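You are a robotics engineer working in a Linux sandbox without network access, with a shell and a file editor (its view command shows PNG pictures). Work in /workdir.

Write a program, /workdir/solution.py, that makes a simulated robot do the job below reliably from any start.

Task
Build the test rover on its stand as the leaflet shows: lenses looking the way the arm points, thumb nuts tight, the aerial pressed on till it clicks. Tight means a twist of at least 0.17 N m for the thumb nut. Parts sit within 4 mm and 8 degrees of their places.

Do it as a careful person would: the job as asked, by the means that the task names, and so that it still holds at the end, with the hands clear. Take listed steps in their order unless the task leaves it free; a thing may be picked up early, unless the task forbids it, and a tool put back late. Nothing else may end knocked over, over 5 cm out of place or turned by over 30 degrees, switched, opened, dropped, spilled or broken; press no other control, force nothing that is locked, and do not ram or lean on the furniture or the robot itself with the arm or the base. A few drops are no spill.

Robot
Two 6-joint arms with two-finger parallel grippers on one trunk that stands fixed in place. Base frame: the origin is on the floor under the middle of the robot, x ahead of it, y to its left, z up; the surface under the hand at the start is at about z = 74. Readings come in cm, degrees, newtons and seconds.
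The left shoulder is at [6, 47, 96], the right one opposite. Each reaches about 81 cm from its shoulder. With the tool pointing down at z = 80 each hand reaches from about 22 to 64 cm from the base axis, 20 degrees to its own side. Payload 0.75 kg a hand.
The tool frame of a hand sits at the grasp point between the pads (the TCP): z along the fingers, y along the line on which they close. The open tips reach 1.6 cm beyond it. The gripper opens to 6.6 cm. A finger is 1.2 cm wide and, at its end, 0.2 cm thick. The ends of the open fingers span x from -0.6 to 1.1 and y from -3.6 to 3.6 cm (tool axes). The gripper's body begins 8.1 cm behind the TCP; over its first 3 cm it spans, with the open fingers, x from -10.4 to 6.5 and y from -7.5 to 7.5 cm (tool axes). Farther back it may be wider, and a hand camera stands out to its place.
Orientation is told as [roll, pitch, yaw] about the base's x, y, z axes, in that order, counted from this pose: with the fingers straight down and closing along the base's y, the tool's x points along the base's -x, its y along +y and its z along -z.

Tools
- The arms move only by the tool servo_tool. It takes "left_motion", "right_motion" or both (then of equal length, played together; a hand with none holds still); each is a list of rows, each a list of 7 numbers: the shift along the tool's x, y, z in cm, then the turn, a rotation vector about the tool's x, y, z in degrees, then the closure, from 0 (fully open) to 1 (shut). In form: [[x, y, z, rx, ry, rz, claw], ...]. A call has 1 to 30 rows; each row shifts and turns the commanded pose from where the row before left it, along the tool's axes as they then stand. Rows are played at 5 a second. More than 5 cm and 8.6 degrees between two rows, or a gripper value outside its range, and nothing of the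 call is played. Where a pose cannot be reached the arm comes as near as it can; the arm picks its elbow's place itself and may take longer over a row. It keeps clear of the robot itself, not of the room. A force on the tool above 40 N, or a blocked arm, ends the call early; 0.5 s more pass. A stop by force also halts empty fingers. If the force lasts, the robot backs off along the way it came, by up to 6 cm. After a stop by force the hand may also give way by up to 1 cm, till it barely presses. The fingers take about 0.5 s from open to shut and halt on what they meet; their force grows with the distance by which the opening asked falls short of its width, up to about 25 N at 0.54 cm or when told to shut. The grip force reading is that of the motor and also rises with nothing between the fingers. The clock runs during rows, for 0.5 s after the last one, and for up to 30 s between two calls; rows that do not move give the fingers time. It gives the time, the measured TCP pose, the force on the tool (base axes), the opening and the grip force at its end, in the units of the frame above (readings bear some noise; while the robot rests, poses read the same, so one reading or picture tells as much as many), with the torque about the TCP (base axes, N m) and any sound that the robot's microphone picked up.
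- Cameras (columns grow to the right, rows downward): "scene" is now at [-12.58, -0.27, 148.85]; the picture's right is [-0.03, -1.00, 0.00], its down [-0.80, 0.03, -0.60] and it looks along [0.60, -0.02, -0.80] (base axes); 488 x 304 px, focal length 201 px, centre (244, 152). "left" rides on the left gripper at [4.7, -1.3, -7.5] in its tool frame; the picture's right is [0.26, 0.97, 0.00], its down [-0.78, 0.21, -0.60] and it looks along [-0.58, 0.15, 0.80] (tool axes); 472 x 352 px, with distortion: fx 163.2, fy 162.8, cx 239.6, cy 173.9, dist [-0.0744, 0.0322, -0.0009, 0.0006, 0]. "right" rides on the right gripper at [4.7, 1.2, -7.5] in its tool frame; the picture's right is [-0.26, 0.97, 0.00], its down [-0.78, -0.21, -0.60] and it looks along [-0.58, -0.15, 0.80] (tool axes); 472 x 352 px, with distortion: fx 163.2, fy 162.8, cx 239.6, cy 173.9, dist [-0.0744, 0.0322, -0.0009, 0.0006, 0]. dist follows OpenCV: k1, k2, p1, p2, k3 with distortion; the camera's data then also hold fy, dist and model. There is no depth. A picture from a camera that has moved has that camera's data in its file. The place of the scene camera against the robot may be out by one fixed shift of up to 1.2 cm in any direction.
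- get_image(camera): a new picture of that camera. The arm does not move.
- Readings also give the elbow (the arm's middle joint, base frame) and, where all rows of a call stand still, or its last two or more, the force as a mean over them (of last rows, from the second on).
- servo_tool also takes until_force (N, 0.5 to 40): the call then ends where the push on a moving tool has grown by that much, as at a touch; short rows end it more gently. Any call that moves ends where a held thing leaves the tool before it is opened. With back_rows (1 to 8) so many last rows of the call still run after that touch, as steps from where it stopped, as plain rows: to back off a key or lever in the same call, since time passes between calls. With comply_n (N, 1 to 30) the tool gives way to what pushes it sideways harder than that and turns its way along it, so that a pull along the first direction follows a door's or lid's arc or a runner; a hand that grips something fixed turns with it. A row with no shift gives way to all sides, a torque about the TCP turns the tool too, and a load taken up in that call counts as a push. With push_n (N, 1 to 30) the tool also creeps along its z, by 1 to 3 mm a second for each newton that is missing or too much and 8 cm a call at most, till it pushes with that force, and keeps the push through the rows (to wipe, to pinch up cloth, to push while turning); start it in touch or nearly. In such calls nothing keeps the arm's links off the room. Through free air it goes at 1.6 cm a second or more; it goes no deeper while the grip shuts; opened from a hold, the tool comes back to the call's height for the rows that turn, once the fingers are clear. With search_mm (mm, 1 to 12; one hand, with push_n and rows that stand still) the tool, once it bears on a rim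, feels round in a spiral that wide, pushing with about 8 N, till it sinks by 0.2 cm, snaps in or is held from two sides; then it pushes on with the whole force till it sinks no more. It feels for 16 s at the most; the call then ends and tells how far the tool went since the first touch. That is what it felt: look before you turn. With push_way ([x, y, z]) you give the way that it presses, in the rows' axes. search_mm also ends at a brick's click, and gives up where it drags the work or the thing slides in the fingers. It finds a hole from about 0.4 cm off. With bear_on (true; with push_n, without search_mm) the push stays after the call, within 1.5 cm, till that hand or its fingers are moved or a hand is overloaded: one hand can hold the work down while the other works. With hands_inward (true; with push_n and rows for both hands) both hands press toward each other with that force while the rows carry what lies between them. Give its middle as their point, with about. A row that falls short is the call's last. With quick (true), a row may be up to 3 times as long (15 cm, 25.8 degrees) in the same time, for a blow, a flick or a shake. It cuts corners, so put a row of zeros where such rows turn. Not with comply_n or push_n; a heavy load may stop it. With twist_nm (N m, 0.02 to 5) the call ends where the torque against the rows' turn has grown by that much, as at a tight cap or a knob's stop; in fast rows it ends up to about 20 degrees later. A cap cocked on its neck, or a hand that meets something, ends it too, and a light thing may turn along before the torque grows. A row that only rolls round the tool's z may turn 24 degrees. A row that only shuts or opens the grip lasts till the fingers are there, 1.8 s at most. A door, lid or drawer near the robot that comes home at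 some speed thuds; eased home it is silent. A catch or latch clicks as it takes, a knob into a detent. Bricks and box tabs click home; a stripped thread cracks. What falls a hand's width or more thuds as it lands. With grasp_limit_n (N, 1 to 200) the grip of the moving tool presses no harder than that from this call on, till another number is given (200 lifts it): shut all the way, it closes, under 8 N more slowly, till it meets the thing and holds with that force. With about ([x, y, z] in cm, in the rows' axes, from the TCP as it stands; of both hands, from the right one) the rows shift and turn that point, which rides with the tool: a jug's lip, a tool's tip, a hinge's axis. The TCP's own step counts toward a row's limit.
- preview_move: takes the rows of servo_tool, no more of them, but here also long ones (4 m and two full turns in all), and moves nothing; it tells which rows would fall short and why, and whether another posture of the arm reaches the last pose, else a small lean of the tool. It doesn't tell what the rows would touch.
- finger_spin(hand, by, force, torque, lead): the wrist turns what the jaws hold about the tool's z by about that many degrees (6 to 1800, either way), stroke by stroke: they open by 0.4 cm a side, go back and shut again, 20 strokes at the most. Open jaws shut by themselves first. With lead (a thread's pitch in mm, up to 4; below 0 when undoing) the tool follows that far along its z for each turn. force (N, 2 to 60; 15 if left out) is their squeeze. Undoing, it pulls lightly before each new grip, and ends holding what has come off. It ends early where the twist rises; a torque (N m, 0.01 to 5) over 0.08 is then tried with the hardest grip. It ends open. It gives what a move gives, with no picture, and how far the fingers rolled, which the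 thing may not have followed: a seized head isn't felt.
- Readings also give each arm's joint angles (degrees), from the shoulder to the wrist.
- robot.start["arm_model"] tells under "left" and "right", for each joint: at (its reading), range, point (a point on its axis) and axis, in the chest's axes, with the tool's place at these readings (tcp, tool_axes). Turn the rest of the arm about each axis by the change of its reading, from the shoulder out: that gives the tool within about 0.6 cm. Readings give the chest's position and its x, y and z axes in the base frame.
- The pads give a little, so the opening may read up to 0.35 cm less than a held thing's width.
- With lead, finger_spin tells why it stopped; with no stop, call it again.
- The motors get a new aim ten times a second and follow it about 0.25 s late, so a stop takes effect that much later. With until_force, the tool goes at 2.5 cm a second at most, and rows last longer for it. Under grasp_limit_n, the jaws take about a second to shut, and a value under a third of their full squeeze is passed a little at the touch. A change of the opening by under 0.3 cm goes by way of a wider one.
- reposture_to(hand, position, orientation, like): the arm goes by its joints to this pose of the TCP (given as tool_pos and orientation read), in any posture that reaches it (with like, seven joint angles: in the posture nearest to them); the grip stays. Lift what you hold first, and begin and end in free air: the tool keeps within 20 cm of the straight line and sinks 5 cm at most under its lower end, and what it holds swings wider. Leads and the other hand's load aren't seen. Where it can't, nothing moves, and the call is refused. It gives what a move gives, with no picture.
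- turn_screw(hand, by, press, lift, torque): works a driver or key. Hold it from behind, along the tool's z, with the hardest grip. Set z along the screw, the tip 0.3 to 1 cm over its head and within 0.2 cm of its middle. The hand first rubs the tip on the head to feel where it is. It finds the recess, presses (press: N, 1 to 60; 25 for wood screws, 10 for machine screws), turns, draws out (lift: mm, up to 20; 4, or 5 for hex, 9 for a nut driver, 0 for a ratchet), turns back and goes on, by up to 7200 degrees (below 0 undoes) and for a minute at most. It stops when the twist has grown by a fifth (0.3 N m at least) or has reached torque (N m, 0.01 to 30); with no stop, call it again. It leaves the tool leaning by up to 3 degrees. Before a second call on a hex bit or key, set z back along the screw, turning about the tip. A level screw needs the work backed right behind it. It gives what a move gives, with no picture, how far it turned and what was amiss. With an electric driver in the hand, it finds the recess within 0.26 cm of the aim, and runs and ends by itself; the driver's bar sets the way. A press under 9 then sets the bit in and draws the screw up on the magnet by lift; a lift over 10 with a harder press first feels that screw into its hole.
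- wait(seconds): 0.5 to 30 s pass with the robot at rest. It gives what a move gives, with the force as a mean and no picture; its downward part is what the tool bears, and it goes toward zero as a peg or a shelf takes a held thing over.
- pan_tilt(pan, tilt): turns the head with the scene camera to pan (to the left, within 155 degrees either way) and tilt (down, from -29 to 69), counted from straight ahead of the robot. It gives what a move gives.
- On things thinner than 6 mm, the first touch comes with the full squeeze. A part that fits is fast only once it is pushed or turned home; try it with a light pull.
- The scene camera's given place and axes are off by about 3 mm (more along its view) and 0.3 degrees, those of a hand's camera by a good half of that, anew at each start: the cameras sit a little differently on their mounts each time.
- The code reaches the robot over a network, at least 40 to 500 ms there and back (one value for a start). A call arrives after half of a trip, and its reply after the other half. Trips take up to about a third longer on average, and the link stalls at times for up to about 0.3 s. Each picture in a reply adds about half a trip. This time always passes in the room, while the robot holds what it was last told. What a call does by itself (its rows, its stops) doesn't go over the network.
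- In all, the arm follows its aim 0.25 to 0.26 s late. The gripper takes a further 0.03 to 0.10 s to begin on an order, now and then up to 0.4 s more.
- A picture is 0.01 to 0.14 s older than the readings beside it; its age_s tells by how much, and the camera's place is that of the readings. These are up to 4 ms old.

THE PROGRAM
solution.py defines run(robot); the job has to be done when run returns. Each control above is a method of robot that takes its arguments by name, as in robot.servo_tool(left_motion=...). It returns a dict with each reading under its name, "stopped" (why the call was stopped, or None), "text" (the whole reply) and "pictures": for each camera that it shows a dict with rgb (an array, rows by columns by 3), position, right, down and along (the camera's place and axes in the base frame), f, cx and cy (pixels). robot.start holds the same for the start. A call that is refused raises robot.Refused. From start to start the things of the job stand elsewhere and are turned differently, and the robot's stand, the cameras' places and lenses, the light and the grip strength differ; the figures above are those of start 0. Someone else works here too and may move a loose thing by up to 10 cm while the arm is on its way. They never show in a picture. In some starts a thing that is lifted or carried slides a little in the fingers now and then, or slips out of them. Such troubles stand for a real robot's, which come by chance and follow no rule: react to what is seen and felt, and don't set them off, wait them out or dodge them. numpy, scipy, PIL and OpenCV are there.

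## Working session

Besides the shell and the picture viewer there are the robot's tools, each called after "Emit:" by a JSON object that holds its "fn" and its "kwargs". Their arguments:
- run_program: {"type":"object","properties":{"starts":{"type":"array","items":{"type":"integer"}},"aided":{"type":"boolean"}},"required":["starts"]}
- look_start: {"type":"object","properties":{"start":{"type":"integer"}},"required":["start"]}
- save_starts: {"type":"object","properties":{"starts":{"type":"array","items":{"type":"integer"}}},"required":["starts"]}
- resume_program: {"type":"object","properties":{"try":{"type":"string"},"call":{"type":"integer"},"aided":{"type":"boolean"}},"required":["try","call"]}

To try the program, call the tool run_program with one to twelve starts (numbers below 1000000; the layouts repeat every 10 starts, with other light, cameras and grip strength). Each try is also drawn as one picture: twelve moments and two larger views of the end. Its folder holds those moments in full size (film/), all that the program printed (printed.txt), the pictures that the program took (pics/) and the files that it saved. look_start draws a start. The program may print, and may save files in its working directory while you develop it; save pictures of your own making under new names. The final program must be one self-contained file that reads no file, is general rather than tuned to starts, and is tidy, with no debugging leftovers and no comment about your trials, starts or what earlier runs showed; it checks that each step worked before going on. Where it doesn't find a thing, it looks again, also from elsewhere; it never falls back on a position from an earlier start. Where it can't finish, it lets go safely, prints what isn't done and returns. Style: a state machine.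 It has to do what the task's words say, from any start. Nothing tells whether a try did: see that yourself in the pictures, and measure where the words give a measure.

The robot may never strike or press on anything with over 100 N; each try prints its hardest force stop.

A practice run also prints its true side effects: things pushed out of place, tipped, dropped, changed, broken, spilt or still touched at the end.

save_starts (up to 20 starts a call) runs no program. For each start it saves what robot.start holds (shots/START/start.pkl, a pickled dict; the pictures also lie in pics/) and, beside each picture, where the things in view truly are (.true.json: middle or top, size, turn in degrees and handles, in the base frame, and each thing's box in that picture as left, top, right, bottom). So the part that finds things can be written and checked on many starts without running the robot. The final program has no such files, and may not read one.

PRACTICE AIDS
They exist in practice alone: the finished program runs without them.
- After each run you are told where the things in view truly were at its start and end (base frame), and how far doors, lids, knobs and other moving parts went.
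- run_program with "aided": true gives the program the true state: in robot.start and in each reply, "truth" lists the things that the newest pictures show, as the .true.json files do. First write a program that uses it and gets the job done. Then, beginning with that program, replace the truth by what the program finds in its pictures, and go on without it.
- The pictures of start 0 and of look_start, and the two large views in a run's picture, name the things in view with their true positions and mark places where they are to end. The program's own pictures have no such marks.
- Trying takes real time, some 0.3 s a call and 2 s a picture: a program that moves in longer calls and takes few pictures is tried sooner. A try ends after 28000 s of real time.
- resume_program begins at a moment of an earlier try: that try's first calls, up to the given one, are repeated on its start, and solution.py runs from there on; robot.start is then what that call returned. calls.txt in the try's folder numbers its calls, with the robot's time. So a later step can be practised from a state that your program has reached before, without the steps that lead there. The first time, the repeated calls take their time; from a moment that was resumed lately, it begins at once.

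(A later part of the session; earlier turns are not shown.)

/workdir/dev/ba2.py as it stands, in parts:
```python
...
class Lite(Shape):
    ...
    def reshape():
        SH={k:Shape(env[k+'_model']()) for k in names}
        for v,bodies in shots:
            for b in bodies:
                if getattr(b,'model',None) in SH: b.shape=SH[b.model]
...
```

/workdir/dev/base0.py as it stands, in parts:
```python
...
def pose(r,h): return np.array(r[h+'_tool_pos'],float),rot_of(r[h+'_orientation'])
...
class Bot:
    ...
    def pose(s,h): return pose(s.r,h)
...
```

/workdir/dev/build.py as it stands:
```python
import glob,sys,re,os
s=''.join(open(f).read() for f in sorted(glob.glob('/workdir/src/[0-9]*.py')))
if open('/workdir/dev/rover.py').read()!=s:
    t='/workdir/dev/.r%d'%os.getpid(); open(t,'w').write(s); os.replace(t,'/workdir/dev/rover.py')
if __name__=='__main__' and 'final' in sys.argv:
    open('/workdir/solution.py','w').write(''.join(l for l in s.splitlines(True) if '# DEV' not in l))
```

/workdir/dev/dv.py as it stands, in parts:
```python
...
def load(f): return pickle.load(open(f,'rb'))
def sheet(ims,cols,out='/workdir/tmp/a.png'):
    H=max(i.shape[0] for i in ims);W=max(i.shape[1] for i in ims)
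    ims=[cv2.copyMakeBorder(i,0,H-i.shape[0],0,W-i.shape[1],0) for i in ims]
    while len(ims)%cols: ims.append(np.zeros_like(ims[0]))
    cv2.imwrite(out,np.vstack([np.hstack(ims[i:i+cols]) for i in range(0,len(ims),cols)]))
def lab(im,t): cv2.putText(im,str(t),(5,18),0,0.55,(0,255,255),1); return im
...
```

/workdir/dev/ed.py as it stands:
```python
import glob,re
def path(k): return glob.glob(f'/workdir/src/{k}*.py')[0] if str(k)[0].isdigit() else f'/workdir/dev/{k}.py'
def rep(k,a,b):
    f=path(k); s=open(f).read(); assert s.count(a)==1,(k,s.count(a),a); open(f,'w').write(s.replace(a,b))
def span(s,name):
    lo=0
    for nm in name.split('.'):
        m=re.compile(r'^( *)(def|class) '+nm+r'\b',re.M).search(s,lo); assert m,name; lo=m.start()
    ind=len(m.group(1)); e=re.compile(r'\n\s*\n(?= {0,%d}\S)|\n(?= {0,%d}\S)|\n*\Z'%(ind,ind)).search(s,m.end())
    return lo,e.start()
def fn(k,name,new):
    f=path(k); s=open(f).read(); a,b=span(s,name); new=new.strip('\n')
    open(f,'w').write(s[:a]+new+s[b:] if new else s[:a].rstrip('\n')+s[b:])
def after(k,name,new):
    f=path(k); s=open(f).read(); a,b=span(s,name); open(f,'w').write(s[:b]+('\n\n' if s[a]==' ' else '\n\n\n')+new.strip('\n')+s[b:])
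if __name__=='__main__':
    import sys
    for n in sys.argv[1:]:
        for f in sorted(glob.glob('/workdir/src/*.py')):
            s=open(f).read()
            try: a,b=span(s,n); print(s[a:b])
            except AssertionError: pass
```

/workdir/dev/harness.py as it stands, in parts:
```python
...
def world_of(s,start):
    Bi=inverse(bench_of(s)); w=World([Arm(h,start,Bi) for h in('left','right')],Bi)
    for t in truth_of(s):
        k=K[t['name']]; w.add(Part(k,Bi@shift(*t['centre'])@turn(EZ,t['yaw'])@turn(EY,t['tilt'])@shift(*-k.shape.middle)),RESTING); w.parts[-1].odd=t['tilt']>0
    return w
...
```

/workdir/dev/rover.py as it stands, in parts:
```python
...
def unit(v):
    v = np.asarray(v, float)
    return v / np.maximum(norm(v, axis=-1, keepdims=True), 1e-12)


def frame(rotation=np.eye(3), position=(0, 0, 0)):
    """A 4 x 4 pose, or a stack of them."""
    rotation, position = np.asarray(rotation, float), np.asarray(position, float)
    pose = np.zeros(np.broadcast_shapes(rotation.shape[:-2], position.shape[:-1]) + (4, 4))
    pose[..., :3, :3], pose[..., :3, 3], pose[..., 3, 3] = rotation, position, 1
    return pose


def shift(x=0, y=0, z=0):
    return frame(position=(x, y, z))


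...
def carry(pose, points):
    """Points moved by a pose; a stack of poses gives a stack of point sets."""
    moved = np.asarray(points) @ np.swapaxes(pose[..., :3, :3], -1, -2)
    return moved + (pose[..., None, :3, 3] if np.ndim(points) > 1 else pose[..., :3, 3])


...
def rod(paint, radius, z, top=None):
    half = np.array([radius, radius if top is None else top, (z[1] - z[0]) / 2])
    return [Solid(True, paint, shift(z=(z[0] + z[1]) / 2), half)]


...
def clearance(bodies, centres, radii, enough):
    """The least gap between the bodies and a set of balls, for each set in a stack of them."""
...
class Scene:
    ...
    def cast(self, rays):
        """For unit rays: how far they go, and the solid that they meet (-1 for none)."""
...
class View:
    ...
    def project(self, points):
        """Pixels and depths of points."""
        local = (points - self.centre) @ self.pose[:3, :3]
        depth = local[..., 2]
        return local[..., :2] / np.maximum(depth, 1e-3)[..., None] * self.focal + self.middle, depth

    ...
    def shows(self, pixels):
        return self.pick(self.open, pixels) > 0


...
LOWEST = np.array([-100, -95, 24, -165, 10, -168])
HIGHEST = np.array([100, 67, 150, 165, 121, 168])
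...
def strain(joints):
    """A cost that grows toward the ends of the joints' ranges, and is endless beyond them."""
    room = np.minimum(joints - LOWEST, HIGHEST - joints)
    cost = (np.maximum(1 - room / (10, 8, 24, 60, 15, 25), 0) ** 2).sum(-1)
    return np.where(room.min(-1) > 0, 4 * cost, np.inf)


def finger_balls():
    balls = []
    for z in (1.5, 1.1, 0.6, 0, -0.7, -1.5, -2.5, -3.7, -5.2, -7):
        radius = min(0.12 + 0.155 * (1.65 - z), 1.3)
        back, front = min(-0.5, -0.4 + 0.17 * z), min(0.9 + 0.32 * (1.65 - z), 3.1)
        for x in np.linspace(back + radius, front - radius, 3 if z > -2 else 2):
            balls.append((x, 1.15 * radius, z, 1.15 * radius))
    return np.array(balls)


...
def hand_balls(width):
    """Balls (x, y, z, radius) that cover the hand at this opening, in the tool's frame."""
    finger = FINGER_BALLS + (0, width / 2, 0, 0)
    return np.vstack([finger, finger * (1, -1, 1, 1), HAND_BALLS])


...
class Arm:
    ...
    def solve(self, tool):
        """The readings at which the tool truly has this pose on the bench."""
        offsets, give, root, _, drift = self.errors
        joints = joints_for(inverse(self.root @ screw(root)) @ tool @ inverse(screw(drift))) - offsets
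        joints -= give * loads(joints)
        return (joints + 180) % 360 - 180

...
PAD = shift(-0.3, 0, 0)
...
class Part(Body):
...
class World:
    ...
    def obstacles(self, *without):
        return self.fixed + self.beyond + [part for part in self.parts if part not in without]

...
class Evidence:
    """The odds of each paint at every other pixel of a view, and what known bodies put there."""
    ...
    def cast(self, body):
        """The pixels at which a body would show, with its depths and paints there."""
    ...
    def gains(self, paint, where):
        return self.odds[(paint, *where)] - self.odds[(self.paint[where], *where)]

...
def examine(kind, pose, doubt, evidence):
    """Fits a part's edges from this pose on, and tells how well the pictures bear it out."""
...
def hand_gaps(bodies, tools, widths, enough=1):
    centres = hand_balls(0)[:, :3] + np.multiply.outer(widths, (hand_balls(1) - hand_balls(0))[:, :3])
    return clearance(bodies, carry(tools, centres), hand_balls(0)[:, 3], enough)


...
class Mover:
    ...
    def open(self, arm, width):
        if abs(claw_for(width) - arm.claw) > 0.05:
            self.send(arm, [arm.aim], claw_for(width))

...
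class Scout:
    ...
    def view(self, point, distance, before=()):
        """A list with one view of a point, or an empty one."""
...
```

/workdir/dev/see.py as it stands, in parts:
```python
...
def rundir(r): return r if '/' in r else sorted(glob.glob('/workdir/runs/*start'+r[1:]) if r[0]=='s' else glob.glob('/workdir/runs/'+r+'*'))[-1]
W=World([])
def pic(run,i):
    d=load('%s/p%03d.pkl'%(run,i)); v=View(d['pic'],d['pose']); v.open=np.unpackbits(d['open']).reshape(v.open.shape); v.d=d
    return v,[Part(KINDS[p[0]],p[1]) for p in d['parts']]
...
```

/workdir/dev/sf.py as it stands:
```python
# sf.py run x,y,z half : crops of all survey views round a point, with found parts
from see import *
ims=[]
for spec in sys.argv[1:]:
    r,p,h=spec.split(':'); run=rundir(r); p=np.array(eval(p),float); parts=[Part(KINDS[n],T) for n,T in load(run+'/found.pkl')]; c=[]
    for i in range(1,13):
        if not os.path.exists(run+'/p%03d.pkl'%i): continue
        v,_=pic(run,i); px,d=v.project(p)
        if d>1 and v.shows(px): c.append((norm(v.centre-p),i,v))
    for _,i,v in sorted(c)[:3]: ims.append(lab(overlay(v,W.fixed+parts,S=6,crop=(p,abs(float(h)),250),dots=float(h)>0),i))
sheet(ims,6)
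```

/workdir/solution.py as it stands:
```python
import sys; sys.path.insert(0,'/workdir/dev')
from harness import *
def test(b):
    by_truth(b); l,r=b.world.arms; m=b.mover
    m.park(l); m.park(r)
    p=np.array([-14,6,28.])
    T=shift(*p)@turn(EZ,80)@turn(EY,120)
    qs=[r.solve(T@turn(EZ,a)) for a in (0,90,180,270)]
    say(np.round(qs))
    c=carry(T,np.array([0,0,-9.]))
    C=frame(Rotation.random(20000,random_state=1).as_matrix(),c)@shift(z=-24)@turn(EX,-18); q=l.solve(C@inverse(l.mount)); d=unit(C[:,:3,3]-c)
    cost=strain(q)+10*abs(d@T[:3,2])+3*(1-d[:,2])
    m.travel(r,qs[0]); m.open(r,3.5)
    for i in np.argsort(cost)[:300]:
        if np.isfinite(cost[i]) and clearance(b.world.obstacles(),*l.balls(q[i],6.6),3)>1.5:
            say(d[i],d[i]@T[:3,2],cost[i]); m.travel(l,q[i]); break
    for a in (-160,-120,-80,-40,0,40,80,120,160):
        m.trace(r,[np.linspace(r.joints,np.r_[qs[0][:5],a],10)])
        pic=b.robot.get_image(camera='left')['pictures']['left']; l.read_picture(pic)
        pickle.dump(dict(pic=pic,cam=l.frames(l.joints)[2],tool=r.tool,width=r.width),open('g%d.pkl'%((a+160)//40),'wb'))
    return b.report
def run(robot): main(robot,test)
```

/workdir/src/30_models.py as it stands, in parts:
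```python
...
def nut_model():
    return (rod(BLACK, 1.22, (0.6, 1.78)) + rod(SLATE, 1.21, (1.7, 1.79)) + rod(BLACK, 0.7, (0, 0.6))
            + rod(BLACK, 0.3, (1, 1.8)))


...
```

View /workdir/tmp/a.png

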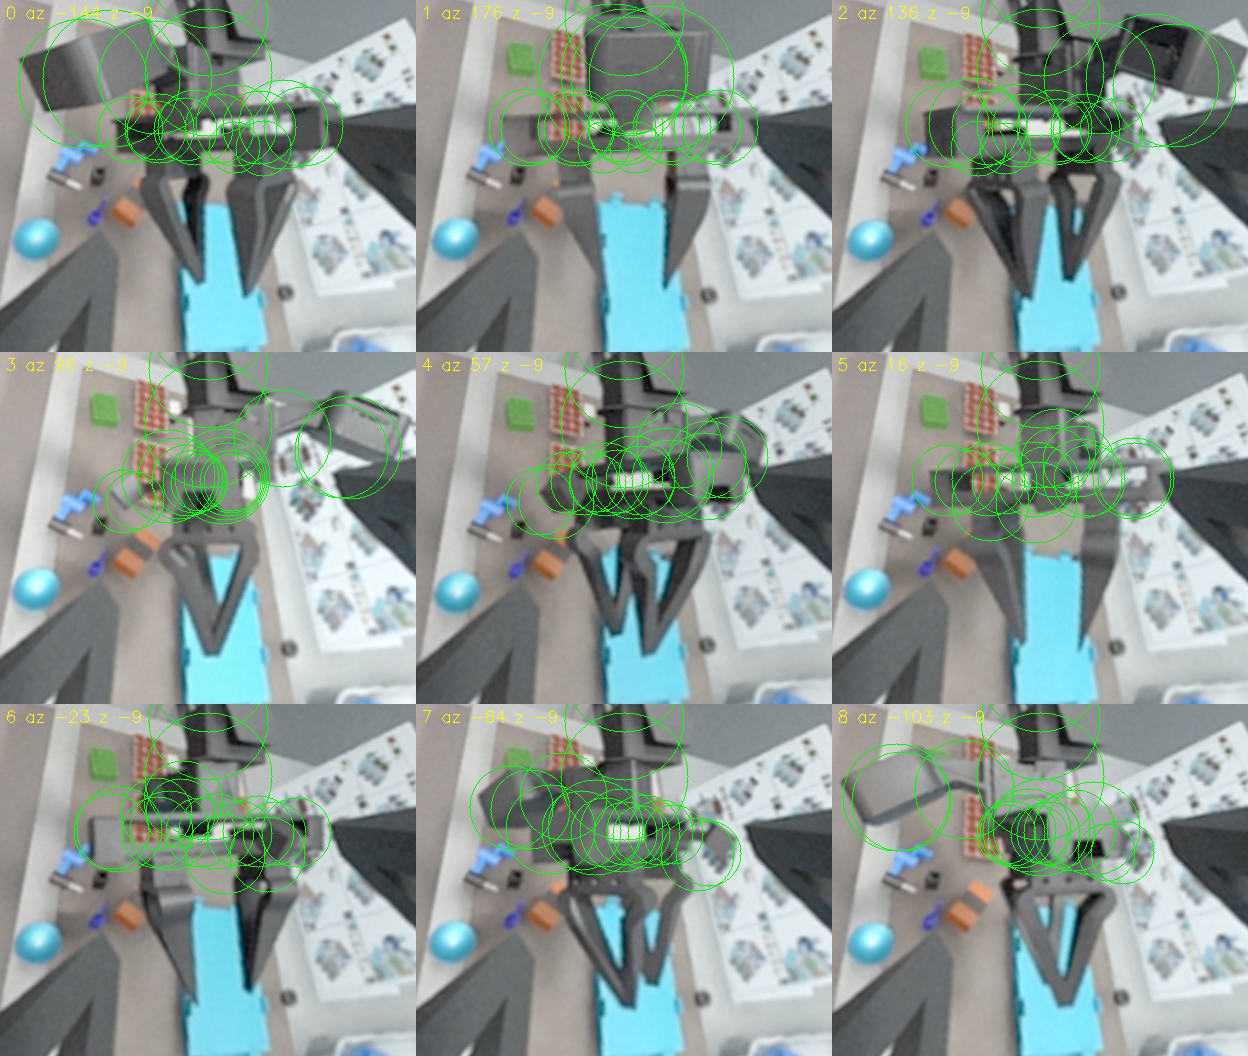

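```bash
cd /workdir/dev; cat > /tmp/e.py <<'E'
from ed import *
fn(50,'finger_balls','''
def finger_balls():
    balls = []
    for z in (1.5, 1.1, 0.6, 0, -0.7, -1.5, -2.5, -3.7, -5.2, -7):
        radius, half = min(0.12 + 0.155 * (1.65 - z), 1.3), min(0.6 + 0.31 * (1.65 - z), 2.85)
        balls += [(0.25 + side * (half - radius), 1.15 * radius, z, 1.15 * radius) for side in (-1, 0, 1)]
    return np.array(balls)
''')
rep(30,"rod(BLACK, 0.7, (0, 0.6))","rod(BLACK, 0.8, (0, 0.6))")
E
./py /tmp/e.py; ./py build.py; ./py ed.py View.hide_fingers; cat > /tmp/t.py <<'E'
from harness import *
start=pickle.load(open('/workdir/shots/0/start.pkl','rb'))
for s,xy in ((0,(11.9,1.9)),(1,(8.2,8.3)),(2,(9.2,2.2)),(4,(9.9,2.8)),(5,(8.2,-4.8)),(6,(10.4,.7)),(6,(9.2,9.5)),(7,(10.6,-14.5))):
    w=world_of(s,start); R=Rotation.random(60000,random_state=0).as_matrix(); R=R[(R[:,2,2]<-.5)]
    for lim in (.05,.3,.5,.72):
        RR=R[abs(R[:,2,1])<lim]; T=frame(RR,np.r_[xy,1.3])@PAD@shift(z=-1.2); best=(-9,)
        for a in w.arms:
            q=a.solve(T); ok=np.isfinite(strain(q))
            if not ok.any(): continue
            g=hand_gaps(w.obstacles(),T[ok],np.full(ok.sum(),3.5),3); i=g.argmax(); t=T[ok][i]
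            best=max(best,(round(g[i],2),a.side,'tilt %.0f'%np.degrees(np.arccos(-t[2,2])),'xz %.2f yz %.2f'%(t[2,0],t[2,1]),q[ok][i].round().astype(int).tolist()))
        print(s,xy,lim,*best)
E
./py /tmp/t.py
```

```text
    def hide_fingers(self, mount, width, margin=2):
        """Marks what the hand itself covers; mount is the camera's pose in the tool's frame."""
        covered = np.zeros_like(self.open)
        for side, piece in itertools.product((-1, 1), FINGER_PIECES):
            local = carry(inverse(mount), (piece + EY * width / 2) * (1, side, 1))
            pixels = local[:, :2] / np.maximum(local[:, 2:], 0.2) * self.focal + self.middle
            cv2.fillConvexPoly(covered, cv2.convexHull(np.rint(pixels).astype(np.int32)), 1)
        covered[-35:] = 1
        disc = cv2.getStructuringElement(cv2.MORPH_ELLIPSE, (2 * margin + 1,) * 2)
        self.open &= 1 - cv2.dilate(covered, disc)
0 (11.9, 1.9) 0.05 -0.27 right tilt 34 xz -0.56 yz -0.04 [30, 66, 42, -10, 39, 12]
0 (11.9, 1.9) 0.3 0.25 right tilt 34 xz -0.51 yz 0.21 [30, 67, 39, -13, 42, 45]
0 (11.9, 1.9) 0.5 0.25 right tilt 34 xz -0.51 yz 0.21 [30, 67, 39, -13, 42, 45]
0 (11.9, 1.9) 0.72 0.25 right tilt 34 xz -0.51 yz 0.21 [30, 67, 39, -13, 42, 45]
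1 (8.2, 8.3) 0.05 -0.72 left tilt 27 xz -0.46 yz 0.02 [-32, 64, 42, 2, 46, -2]
1 (8.2, 8.3) 0.3 -0.27 left tilt 27 xz 0.44 yz 0.13 [-35, 66, 38, 16, 52, 129]
1 (8.2, 8.3) 0.5 -0.27 left tilt 27 xz 0.44 yz 0.13 [-35, 66, 38, 16, 52, 129]
1 (8.2, 8.3) 0.72 -0.27 left tilt 27 xz 0.44 yz 0.13 [-35, 66, 38, 16, 52, 129]
2 (9.2, 2.2) 0.05 -1.22 right tilt 54 xz -0.81 yz -0.04 [40, 67, 50, -56, 19, 63]
2 (9.2, 2.2) 0.3 -1.22 right tilt 54 xz -0.81 yz -0.04 [40, 67, 50, -56, 19, 63]
2 (9.2, 2.2) 0.5 -1.22 right tilt 54 xz -0.81 yz -0.04 [40, 67, 50, -56, 19, 63]
2 (9.2, 2.2) 0.72 -1.22 right tilt 54 xz -0.81 yz -0.04 [40, 67, 50, -56, 19, 63]
4 (9.9, 2.8) 0.05 0.7 right tilt 15 xz 0.26 yz -0.00 [23, 65, 37, -6, 64, -156]
4 (9.9, 2.8) 0.3 0.7 right tilt 15 xz 0.26 yz -0.00 [23, 65, 37, -6, 64, -156]
4 (9.9, 2.8) 0.5 0.7 right tilt 15 xz 0.26 yz -0.00 [23, 65, 37, -6, 64, -156]
4 (9.9, 2.8) 0.72 0.7 right tilt 15 xz 0.26 yz -0.00 [23, 65, 37, -6, 64, -156]
5 (8.2, -4.8) 0.05 0.14 right tilt 15 xz 0.26 yz -0.00 [26, 63, 42, -7, 62, -152]
5 (8.2, -4.8) 0.3 0.28 right tilt 14 xz 0.16 yz -0.19 [22, 64, 39, 8, 65, -161]
5 (8.2, -4.8) 0.5 0.28 right tilt 14 xz 0.16 yz -0.19 [22, 64, 39, 8, 65, -161]
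5 (8.2, -4.8) 0.72 0.28 right tilt 14 xz 0.16 yz -0.19 [22, 64, 39, 8, 65, -161]
6 (10.4, 0.7) 0.05 -1.12 right tilt 54 xz -0.81 yz -0.03 [34, 66, 51, 61, 22, -76]
6 (10.4, 0.7) 0.3 -1.1 right tilt 58 xz -0.83 yz 0.15 [34, 66, 53, 77, 23, -80]
6 (10.4, 0.7) 0.5 -0.93 right tilt 43 xz -0.55 yz 0.39 [39, 67, 43, 5, 28, 29]
6 (10.4, 0.7) 0.72 -0.93 right tilt 43 xz -0.55 yz 0.39 [39, 67, 43, 5, 28, 29]
6 (9.2, 9.5) 0.05 0.2 left tilt 46 xz -0.72 yz 0.01 [-29, 56, 68, -58, 25, 77]
6 (9.2, 9.5) 0.3 0.38 left tilt 25 xz 0.41 yz 0.14 [-40, 66, 38, 18, 56, 118]
6 (9.2, 9.5) 0.5 0.38 left tilt 25 xz 0.41 yz 0.14 [-40, 66, 38, 18, 56, 118]
6 (9.2, 9.5) 0.72 0.38 left tilt 25 xz 0.41 yz 0.14 [-40, 66, 38, 18, 56, 118]
7 (10.6, -14.5) 0.05 0.74 right tilt 12 xz -0.21 yz 0.00 [17, 65, 37, -6, 68, 31]
7 (10.6, -14.5) 0.3 0.74 right tilt 12 xz -0.21 yz 0.00 [17, 65, 37, -6, 68, 31]
7 (10.6, -14.5) 0.5 0.74 right tilt 12 xz -0.21 yz 0.00 [17, 65, 37, -6, 68, 31]
7 (10.6, -14.5) 0.72 0.74 right tilt 12 xz -0.21 yz 0.00 [17, 65, 37, -6, 68, 31]
```

```bash
cd /workdir/dev; cat > /tmp/t.py <<'E'
from harness import *
start=pickle.load(open('/workdir/shots/0/start.pkl','rb'))
print([j['range'] for j in start['arm_model']['right']['joints']] if 'joints' in start['arm_model']['right'] else start['arm_model']['right'])
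HIGHEST[1]=71; LOWEST[4]=3
for s,xy in ((0,(11.9,1.9)),(1,(8.2,8.3)),(2,(9.2,2.2)),(5,(8.2,-4.8)),(6,(10.4,.7)),(6,(9.2,9.5))):
    w=world_of(s,start); R=Rotation.random(120000,random_state=0).as_matrix(); R=R[(R[:,2,2]<-.5)]
    for lim in (.05,.5,1):
        RR=R[abs(R[:,2,1])<lim]; T=frame(RR,np.r_[xy,1.4])@PAD@shift(z=-1.3); best=(-9,); W=3.2
        if lim==1: T=frame(RR,np.r_[xy,1.8])@PAD@shift(z=-1.65); W=0
        for a in w.arms:
            q=a.solve(T); ok=np.isfinite(strain(q))
            if not ok.any(): continue
            g=hand_gaps(w.obstacles(),T[ok],np.full(ok.sum(),W),3); i=(g-T[ok][:,2,2]*2).argmax(); t=T[ok][i]
            hb=hand_balls(W); gg=clearance(w.obstacles(),carry(t,hb[:,:3])[:,None],hb[:,3:],3)
            best=max(best,(round(g[i],2),a.side,'tilt %.0f'%np.degrees(np.arccos(-t[2,2])),'xz %.2f yz %.2f'%(t[2,0],t[2,1]),q[ok][i].round().astype(int).tolist(),hb[gg.argmin()]))
        print(s,xy,lim,*best)
E
./py /tmp/t.py
```

```text
{'at': [39.29, 2.44, 0.0, 80.22, -0.1, 98.41, 39.17], 'range': [[-175.0, 175.0], [-104.0, 70.0], [0.0, 0.0], [2.0, 178.0], [-175.0, 175.0], [-105.0, 126.0], [-175.0, 175.0]], 'point': [[6.0, -47.0, -4.81], [6.0, -47.0, 0.0], [6.0, -47.0, 0.0], [11.59, -42.42, 29.72], [26.95, -29.86, 32.27], [34.62, -23.58, 33.55], [34.48, -23.72, 23.08]], 'axis': [[0.0, 0.0, 1.0], [-0.6332, 0.774, 0.0], [0.0, 0.0, 0.0], [-0.6332, 0.774, 0.0], [0.7676, 0.628, 0.1278], [-0.633, 0.7741, -0.0017], [-0.0134, -0.0132, -0.9998]], 'slides': [False, False, False, False, False, False, False], 'tcp': [34.36, -23.85, 13.58], 'tool_axes': [[-0.9999, -0.0009, 0.0126], [-0.0011, 0.9999, -0.0132], [-0.0126, -0.0132, -0.9998]]}
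0 (11.9, 1.9) 0.05 0.71 right tilt 32 xz -0.53 yz 0.05 [31, 70, 31, -16, 50, 36] [ 1.79  2.96 -5.2   1.36]
0 (11.9, 1.9) 0.5 0.68 right tilt 29 xz 0.48 yz 0.07 [26, 70, 32, 8, 50, 156] [-0.25 -1.76  1.5   0.16]
0 (11.9, 1.9) 1 1.66 right tilt 28 xz -0.07 yz 0.47 [27, 70, 30, 4, 52, 73] [ 0.75 -0.16  1.5   0.16]
1 (8.2, 8.3) 0.05 -0.3 left tilt 28 xz 0.47 yz 0.05 [-36, 69, 34, 20, 56, 129] [-0.87  2.48 -2.5   0.88]
1 (8.2, 8.3) 0.5 -0.17 left tilt 25 xz 0.29 yz 0.32 [-27, 69, 32, -15, 58, 168] [-1.3  -3.09 -7.    1.49]
1 (8.2, 8.3) 1 0.52 left tilt 21 xz 0.14 yz -0.33 [-31, 70, 26, 1, 62, -115] [ 1.37  0.88 -2.5   0.88]
2 (9.2, 2.2) 0.05 -1.13 right tilt 43 xz -0.68 yz -0.00 [36, 70, 37, -3, 31, 5] [ 1.56  2.69 -3.7   1.09]
2 (9.2, 2.2) 0.5 -0.94 right tilt 41 xz -0.64 yz -0.15 [36, 71, 34, 1, 34, -16] [ 1.79  2.96 -5.2   1.36]
2 (9.2, 2.2) 1 -0.02 right tilt 39 xz 0.18 yz 0.60 [35, 70, 33, 3, 38, 103] [ 0.25 -1.09 -3.7   1.09]
5 (8.2, -4.8) 0.05 0.4 right tilt 11 xz -0.19 yz 0.04 [25, 70, 27, -3, 73, 29] [ 1.37 -2.48 -2.5   0.88]
5 (8.2, -4.8) 0.5 0.56 right tilt 15 xz -0.10 yz 0.25 [20, 70, 27, 12, 73, 19] [ 0.75 -1.76  1.5   0.16]
5 (8.2, -4.8) 1 1.35 right tilt 26 xz 0.45 yz 0.02 [15, 71, 27, 26, 75, 99] [ 1.37 -0.88 -2.5   0.88]
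6 (10.4, 0.7) 0.05 -0.41 right tilt 40 xz -0.64 yz 0.01 [37, 70, 34, 16, 38, -24] [ 1.56  2.69 -3.7   1.09]
6 (10.4, 0.7) 0.5 -0.12 right tilt 38 xz -0.53 yz 0.32 [39, 70, 34, 7, 38, 21] [ 5.  -1.2 -8.7  2. ]
6 (10.4, 0.7) 1 0.71 right tilt 36 xz 0.29 yz 0.51 [38, 71, 31, 10, 44, 103] [ 0.25 -1.36 -5.2   1.36]
6 (9.2, 9.5) 0.05 0.4 left tilt 22 xz -0.37 yz -0.04 [-38, 69, 30, 10, 62, -35] [ 1.56 -2.69 -3.7   1.09]
6 (9.2, 9.5) 0.5 0.66 left tilt 20 xz -0.32 yz -0.14 [-36, 68, 32, 1, 60, -25] [0.75 1.76 1.5  0.16]
6 (9.2, 9.5) 1 1.66 left tilt 19 xz -0.15 yz -0.29 [-34, 70, 27, -4, 65, -49] [0.75 0.16 1.5  0.16]
```

```bash
cd /workdir/dev; cat > top.py <<'E'
# top.py run... : top-down mosaic of the survey views
from see import *
ims=[]
for r in sys.argv[1:]:
    run=rundir(r); y,x=np.meshgrid(np.arange(58,-56,-1/12),np.arange(24,-29,-1/12)); P=np.stack([x,y,0*x+1.2],-1).reshape(-1,3); out=np.zeros((len(P),3),np.uint8); best=np.full(len(P),-9.)
    for i in range(1,13):
        if not os.path.exists(run+'/p%03d.pkl'%i): continue
        v,_=pic(run,i); px,d=v.project(P); ok=(d>1)&v.shows(px); m=np.where(ok,unit(v.centre-P)[:,2]-norm(v.centre-P,axis=1)/300,-9)
        im=cv2.remap(v.rgb,np.float32(px[:,0]).reshape(x.shape),np.float32(px[:,1]).reshape(x.shape),cv2.INTER_CUBIC).reshape(-1,3)
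        out[m>best]=im[m>best]; best=np.maximum(best,m)
    ims.append(lab(out.reshape(*x.shape,3),r))
sheet(ims,1)
E
./py top.py 017_start3 017_start8 018_start19
```

```text
(no output)
```

View /workdir/tmp/a.png

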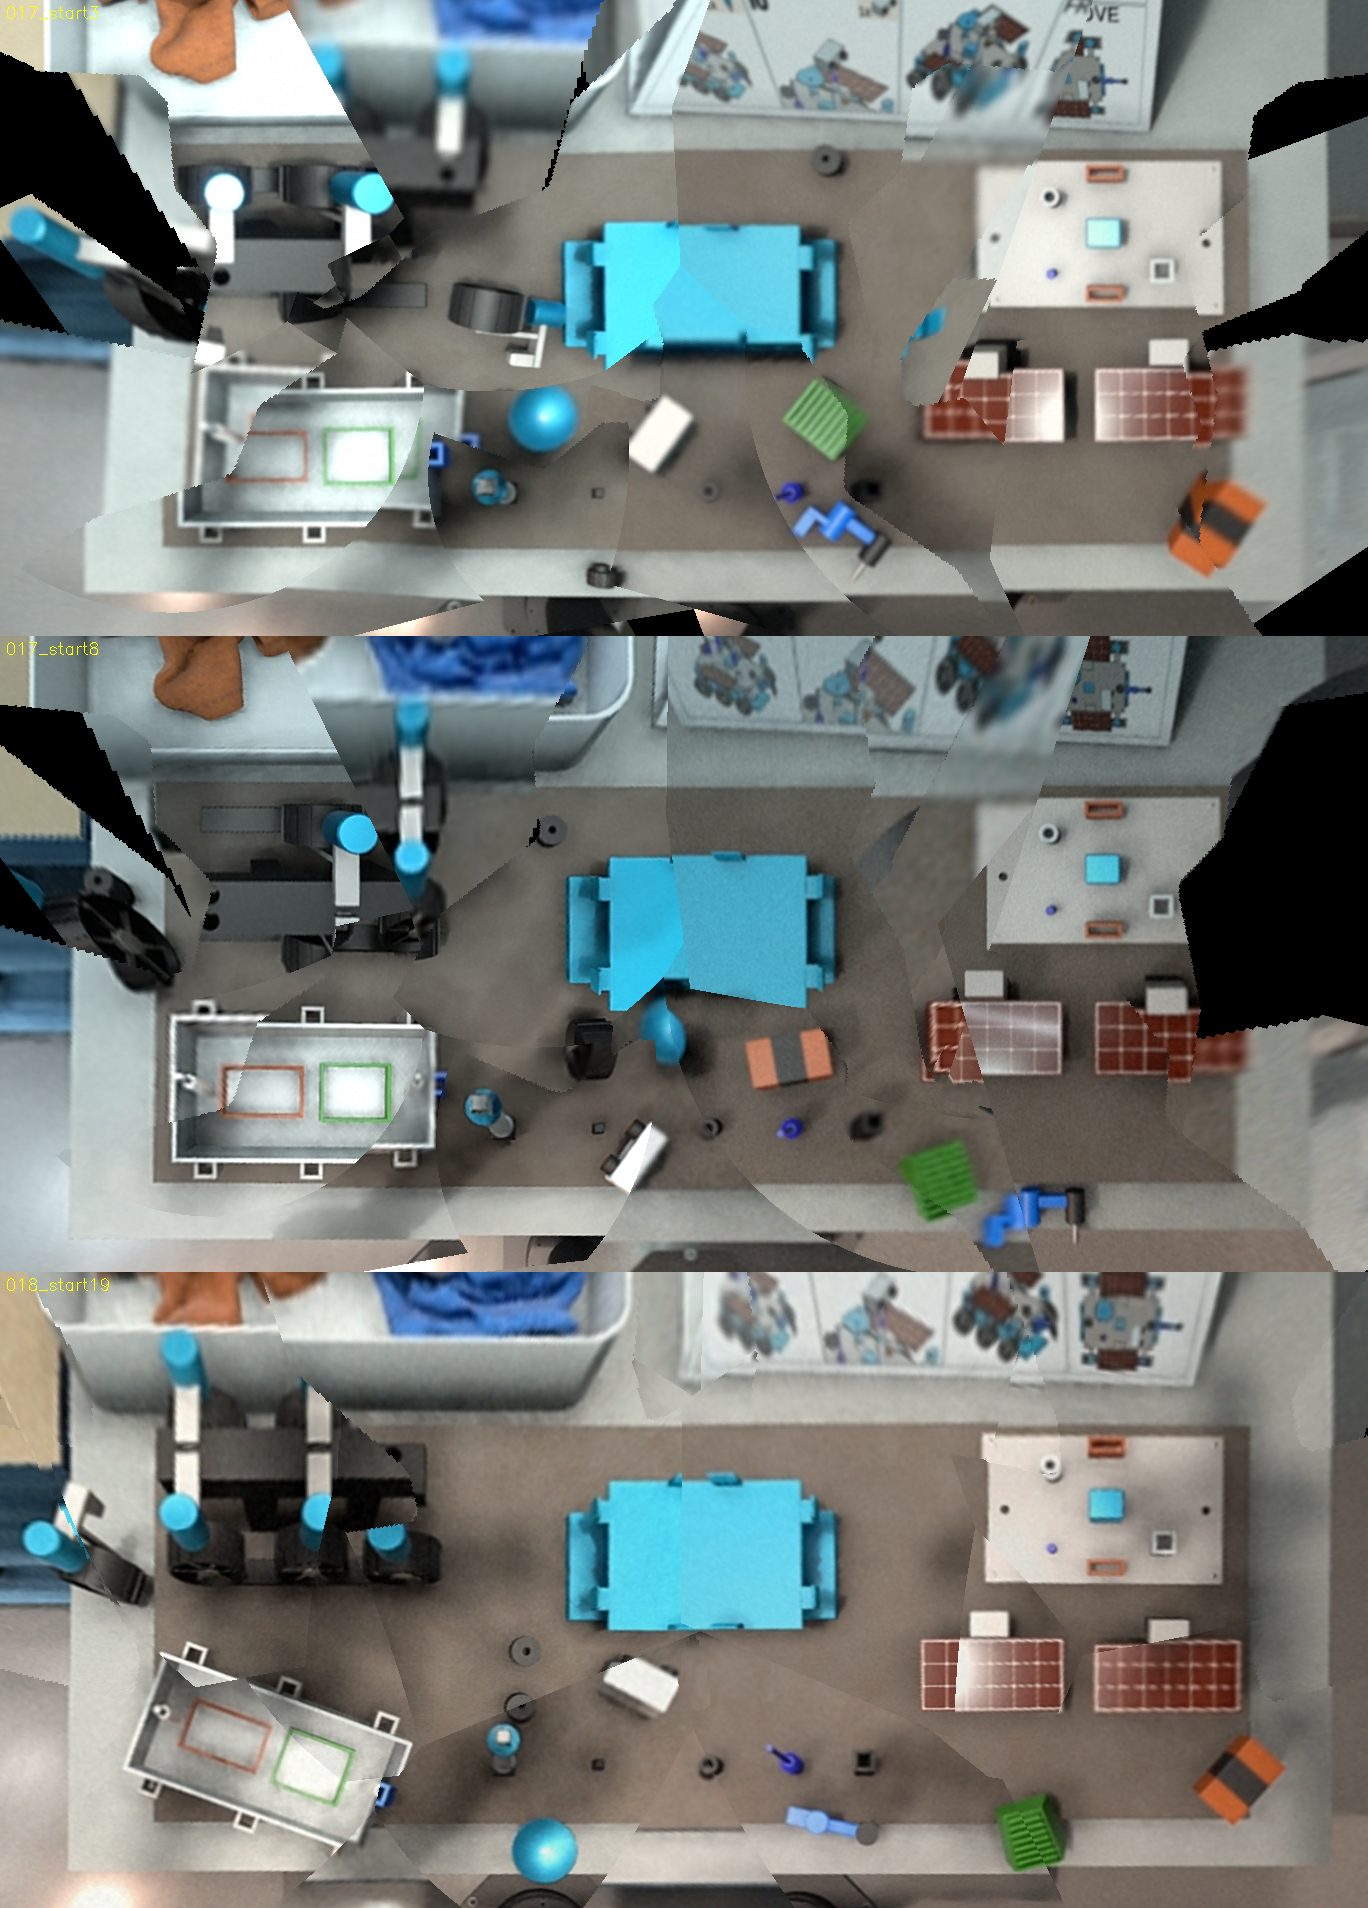

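```bash
cd /workdir/dev; sed -i 's/ims.append(lab(out.reshape(\*x.shape,3),r))/ims.append(lab(out.reshape(*x.shape,3)[...,::-1].copy(),r))/' top.py; cat tf.py; cat > /tmp/t.py <<'E'
from see import *
for r,ps in (('018_start19',[(-7.6,14.2),(-12.2,14.7)]),('019_start11',[(8.2,8.3)]),('018_start10',[(11.9,1.9),(7.7,-11.7)]),('018_start16',[(10.4,.7)]),('017_start8',[(7.8,12)]),('017_start3',[(10.7,-11)])):
  run=rundir(r); vs=[pic(run,i)[0] for i in range(3,13) if os.path.exists(run+'/p%03d.pkl'%i)]
  for p in ps:
    P=shift(*p); c=np.r_[p,1.8]
    some=sorted([v for v in vs if v.shows(v.project(c)[0]) and v.project(c)[1]>0],key=lambda v:norm(v.centre-c))[:3]; ev=[Evidence(v,W.fixed) for v in some]
    s=examine(NUT,P,RESTING*4,ev); s=examine(NUT,s.pose,RESTING,ev); print(r,p,s.sure,round(s.score),np.round(DEV[-1],2),s.pose[:3,3].round(1))
    for e in ev:
        w,_,pt=e.cast(Part(NUT,s.pose)); light=np.log(cv2.resize(np.float32(e.view.rgb),e.depth.shape[::-1],interpolation=cv2.INTER_AREA)+10)@MIX.T
        plain=np.isin(e.paint,(MAT,TABLE,WHITE)); light-=np.median(light[plain]-TINTS[e.paint[plain],:3],axis=0)
        m=np.zeros(e.depth.shape,np.uint8); m[w]=1; ring=cv2.dilate(m,np.ones((9,9)))-cv2.dilate(m,np.ones((3,3)))
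        print('    d %.0f'%norm(e.view.centre-c),'top',np.median(light[w][pt==SLATE],0).round(2),(pt==SLATE).sum(),'gain %.2f'%e.gains(pt,w)[pt==SLATE].mean(),'side',np.median(light[w][pt==BLACK],0).round(2),(pt==BLACK).sum(),'ring',np.median(light[ring>0],0).round(2))
E
./py /tmp/t.py
```

```text
# finder test: tf.py run starts...
from see import *
import harness as H
ORDER=[(CHASSIS,1),(DECK,1),(WING,2),(LEG,6),(BATTERY,1),(COMPUTER,1),(CORER,1),(DISH,1),(MAST,1),(WHIP,1),(HEAD,1),(NUT,2)]
def test(run,s,ids,show=False,verbose=True):
    views=[pic(run,i)[0] for i in ids]; t=time.time(); H.G['B']=views[0].d['B']; tr={}
    for v in views:
        for x in v.d['truth'] or []: tr[x['name'],tuple(x['centre'])]=x
    H.G['truth']=list(tr.values()) or H.truth_of(s)
    ev=[Evidence(v,W.obstacles()) for v in views]; parts=[]; out=[]
    for kind,n in ORDER:
        for _ in range(n):
            t1=time.time(); DEV.clear(); r=sight(kind,ev)
            if not r or not r.sure: out.append('MISSING %s %s'%(kind.name,np.array(max(DEV,default=0)))); break
            p=Part(kind,r.pose); parts.append(p); [e.cover(p) for e in ev]; d=[x for x in DEV if x[0]==r.backing][0]
            c=[x for x in H.G['truth'] if H.K.get(x['name']) is kind]; P=carry(H.G['B'],p.centre); tilt=np.degrees(np.arccos(min(1,p.pose[2,2])))
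            bad=True
            if c:
                x=min(c,key=lambda x:norm(x['centre']-P)); yaw=np.degrees(np.arctan2(p.pose[1,0],p.pose[0,0])); m=360/len(kind.twins)
                bad=norm(x['centre']-P)>.7 or abs(tilt-x['tilt'])>6 or (tilt<60 and m>40 and abs((yaw-x['yaw']+m/2)%m-m/2)>6)
            if bad and kind is not WHIP or verbose: out.append('%s %s sc %.0f %s n%d %.1fs %s'%(kind.name,p.centre.round(1),r.score,np.array(d),len(DEV),time.time()-t1,H.true_of(p) or 'tilt %.0f'%tilt))
    print('start %d %.0fs'%(s,time.time()-t),*out,sep='\n  ',flush=True)
    pickle.dump([(p.name,p.pose) for p in parts],open(run+'/found.pkl','wb'))
    if show: sheet([lab(overlay(v,W.fixed+parts,S=1.4)[:330].copy(),i) for v,i in zip(views,ids)][-9:],3)
if __name__=='__main__':
    a=[x for x in sys.argv[2:] if x.isdigit()]
    for s in a:
        run='/workdir/runs/%s_start%s'%(sys.argv[1],s); test(run,int(s),range(1,min(13,1+len(glob.glob(run+'/p0*.pkl')))),'show' in sys.argv,'v' in sys.argv)
018_start19 (-7.6, 14.2) True 488 [  0.94  -0.79   0.77 112.41] [-7.6 14.3  0. ]
    d 29 top [-0.06  0.05  0.06] 76 gain 1.27 side [-0.52  0.02  0.02] 13 ring [ 0.02 -0.01 -0.02]
    d 31 top [-0.35  0.04  0.05] 47 gain 1.02 side [-1.12 -0.02 -0.03] 20 ring [-0.02 -0.01 -0.02]
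    d 33 top [-0.49  0.05  0.07] 25 gain 2.17 side [-0.92 -0.    0.01] 9 ring [-0.14 -0.   -0.  ]
018_start19 (-12.2, 14.7) True 455 [  0.97  -0.92   0.59 109.12] [-12.2  14.6   0. ]
    d 31 top [-0.32  0.04  0.05] 66 gain 0.63 side [-1.03  0.01 -0.04] 26 ring [-0.01 -0.02 -0.03]
    d 31 top [-0.52  0.05  0.07] 29 gain 2.15 side [-1.21 -0.01  0.  ] 9 ring [-0.24 -0.   -0.  ]
    d 39 top [-0.35  0.04  0.06] 35 gain 0.70 side [-1.14 -0.01 -0.05] 16 ring [-0.03 -0.01 -0.01]
019_start11 (8.2, 8.3) True 337 [ 0.85 -1.22  0.83 92.79] [ 8.3  8.3 -0. ]
    d 33 top [-0.29  0.05  0.07] 27 gain 1.67 side [-0.86  0.01  0.  ] 11 ring [ 0.08 -0.01 -0.01]
    d 40 top [-0.33  0.04  0.07] 45 gain 1.03 side [-0.76  0.02  0.05] 34 ring [0.18 0.   0.01]
    d 41 top [-0.41  0.07  0.08] 14 gain 1.09 side [-0.8   0.22  0.72] 5 ring [0.1  0.06 0.14]
018_start10 (11.9, 1.9) True 403 [  0.94  -0.78   1.62 101.82] [12.   1.9 -0.1]
    d 40 top [-0.47  0.04  0.05] 20 gain 1.76 side [-1.    0.01 -0.  ] 14 ring [0.37 0.03 0.07]
    d 45 top [-0.46  0.08  0.18] 14 gain 1.77 side [-1.04  0.06  0.16] 10 ring [0.32 0.07 0.19]
    d 48 top [-0.35  0.07  0.17] 8 gain 1.77 side [-1.05  0.08  0.15] 7 ring [0.33 0.08 0.19]
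018_start10 (7.7, -11.7) True 632 [  0.93  -0.29   2.37 103.85] [  7.7 -11.6  -0. ]
    d 33 top [-0.16  0.06  0.1 ] 25 gain 3.07 side [-0.74  0.04  0.08] 13 ring [0.05 0.   0.01]
    d 39 top [-0.16  0.06  0.1 ] 47 gain 2.79 side [-1.12  0.01  0.03] 27 ring [ 0.03 -0.    0.01]
    d 40 top [-0.34  0.06  0.12] 16 gain 3.23 side [-0.75  0.09  0.18] 10 ring [0.02 0.03 0.07]
018_start16 (10.4, 0.7) True 543 [  0.97  -0.35   2.05 106.72] [10.3  0.7 -0. ]
    d 36 top [-0.33  0.06  0.07] 26 gain 2.48 side [-0.79  0.02  0.03] 15 ring [0.08 0.   0.  ]
    d 37 top [-0.26  0.06  0.1 ] 26 gain 3.08 side [-1.04  0.04  0.07] 17 ring [0.09 0.02 0.03]
    d 44 top [-0.4   0.07  0.11] 14 gain 2.12 side [-1.05  0.02  0.04] 10 ring [0.37 0.06 0.15]
017_start8 (7.8, 12) True 100 [ 0.89 -0.79  0.07 31.01] [ 7.7 12.1 -0. ]
    d 24 top [-0.22  0.05  0.05] 53 gain 0.21 side [-0.86  0.01  0.02] 13 ring [-0.05 -0.01 -0.04]
017_start3 (10.7, -11) True 693 [  0.87  -0.47   1.56 140.26] [ 10.7 -10.9  -0. ]
    d 25 top [-0.17  0.04  0.05] 58 gain -0.18 side [-0.79  0.01  0.01] 15 ring [-0.01 -0.02 -0.04]
    d 35 top [-0.41  0.06  0.09] 50 gain 3.19 side [-1.36  0.06  0.06] 37 ring [0.06 0.05 0.11]
    d 39 top [-0.47  0.05  0.07] 37 gain 2.29 side [-1.1   0.06  0.07] 36 ring [ 0.09 -0.01 -0.01]
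```

```bash
cd /workdir/dev; (./py tf.py 018 10 14 15 16 > /tmp/o1 2>&1 &  ./py tf.py 019 11 12 > /tmp/o2 2>&1; ./py tf.py 018 19 >> /tmp/o2 2>&1; wait); cat /tmp/o1 /tmp/o2 | sed -E 's/ +/ /g'
```

```text
start 10 20s
 MISSING wheel leg [ 0.82 -0.84 0.04 47. ]
 thumb nut [ 7.7 -11.6 0.9] sc 742 [ 0.93 -0.24 2.61 105.81] n17 1.5s est-true [ -4.18 -13.49 -0.01] yaw -39/74 tilt 0/0
start 14 25s
 solar wing [ -8.7 -30.4 1.1] sc 7896 [ 0.67 -0.26 2.83 341. ] n20 2.9s est-true [ 0.42 -0.01 -0.3 ] yaw 66/-112 tilt 170/12
 solar wing [-19.9 -47.8 0.8] sc 6770 [ 0.8 -0.13 3.06 235.73] n18 2.4s est-true [-2.04 0.15 0.64] yaw -89/-88 tilt 168/11
 thumb nut [-24.6 9.3 -0.1] sc 1143 [ 0.97 -0.37 2.71 153.14] n18 1.5s tilt 0
 thumb nut [9.8 3. 0.9] sc 560 [ 0.95 -0.57 1.85 91.71] n18 1.2s tilt 0
start 15 21s
 deck [ 4.6 -34. 1.2] sc 15468 [ 0.92 -0.32 2.57 723.35] n17 1.7s est-true [ 0.15 0.02 -0.06] yaw 90/-90 tilt 0/0
 solar wing [ -8.7 -40. 1.1] sc 7638 [ 0.88 -0.12 3.09 302. ] n20 1.9s est-true [ 0.41 -0.35 -0.56] yaw -96/84 tilt 170/3
 MISSING wheel leg [ 0.69 -0.34 0.06 17. ]
 thumb nut [-25.1 25.9 -0.1] sc 1188 [ 0.95 -0.19 2.64 138.14] n18 1.2s tilt 0
 thumb nut [ 8.2 -4.7 0.9] sc 709 [ 0.92 -0.63 2.19 101.59] n16 1.2s tilt 0
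start 16 20s
 wheel leg [-3.3 14.3 2.4] sc 2636 [ 0.79 -0.68 1.48 303.07] n20 1.3s est-true [ 0.23 0.02 -0.4 ] yaw -97/-99 tilt 106/96
 dish [-12.3 -14.9 2.8] sc 2222 [ 0.67 -0.3 3.12 141. ] n11 1.0s est-true [-0.98 -0.33 0.48] yaw 76/177 tilt 28/0
 thumb nut [10.3 0.7 0.9] sc 636 [ 0.97 -0.25 2.32 108.72] n17 1.1s tilt 0
 thumb nut [9.2 9.6 0.9] sc 638 [ 0.93 -0.37 1.83 111.12] n17 1.1s tilt 0
start 11 27s
 thumb nut [-0.7 47. -0.1] sc 747 [ 0.97 -0.17 2.63 117.55] n18 2.4s est-true [-8.94 38.67 -1.02] yaw 51/86 tilt 0/0
 MISSING thumb nut [ 0.55 -0.49 0.92 106.02]
start 12 28s
 wheel leg [ 2. 50.2 4. ] sc 1054 [ 0.67 -0.85 2.35 125.04] n15 1.7s est-true [0.24 2.63 0.23] yaw -15/-177 tilt 2/0
 camera head [-10.9 -1.8 1.7] sc 1350 [ 0.76 -1.28 1.48 177. ] n18 1.8s est-true [ 0.02 -0.69 -0.03] yaw -94/86 tilt 0/0
 thumb nut [-23.2 20.3 0.1] sc 904 [ 0.86 -0.38 2.84 105.86] n13 1.6s tilt 171
 thumb nut [9.2 2.3 0.9] sc 889 [ 0.95 -0.11 2.62 115.5 ] n17 1.7s tilt 0
start 19 21s
 dish [-24.9 12.4 1.6] sc 1921 [ 0.77 -0.28 2.89 111.88] n11 1.1s est-true [-0.9 -0.47 0.33] yaw -89/-12 tilt 27/0
 MISSING thumb nut [ 0.87 -0.16 2.24 49. ]
```

```bash
cd /workdir/dev; ./py sf.py 018_start15:4.6,-34,1:12 018_start15:-8.7,-40,1:8 018_start14:-8.7,-30.4,1:8 018_start14:-19,-47.8,1:8 019_start12:-10.9,-1.8,1.7:4 018_start16:-12,-15,2.5:4
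```

```text
(no output)
```

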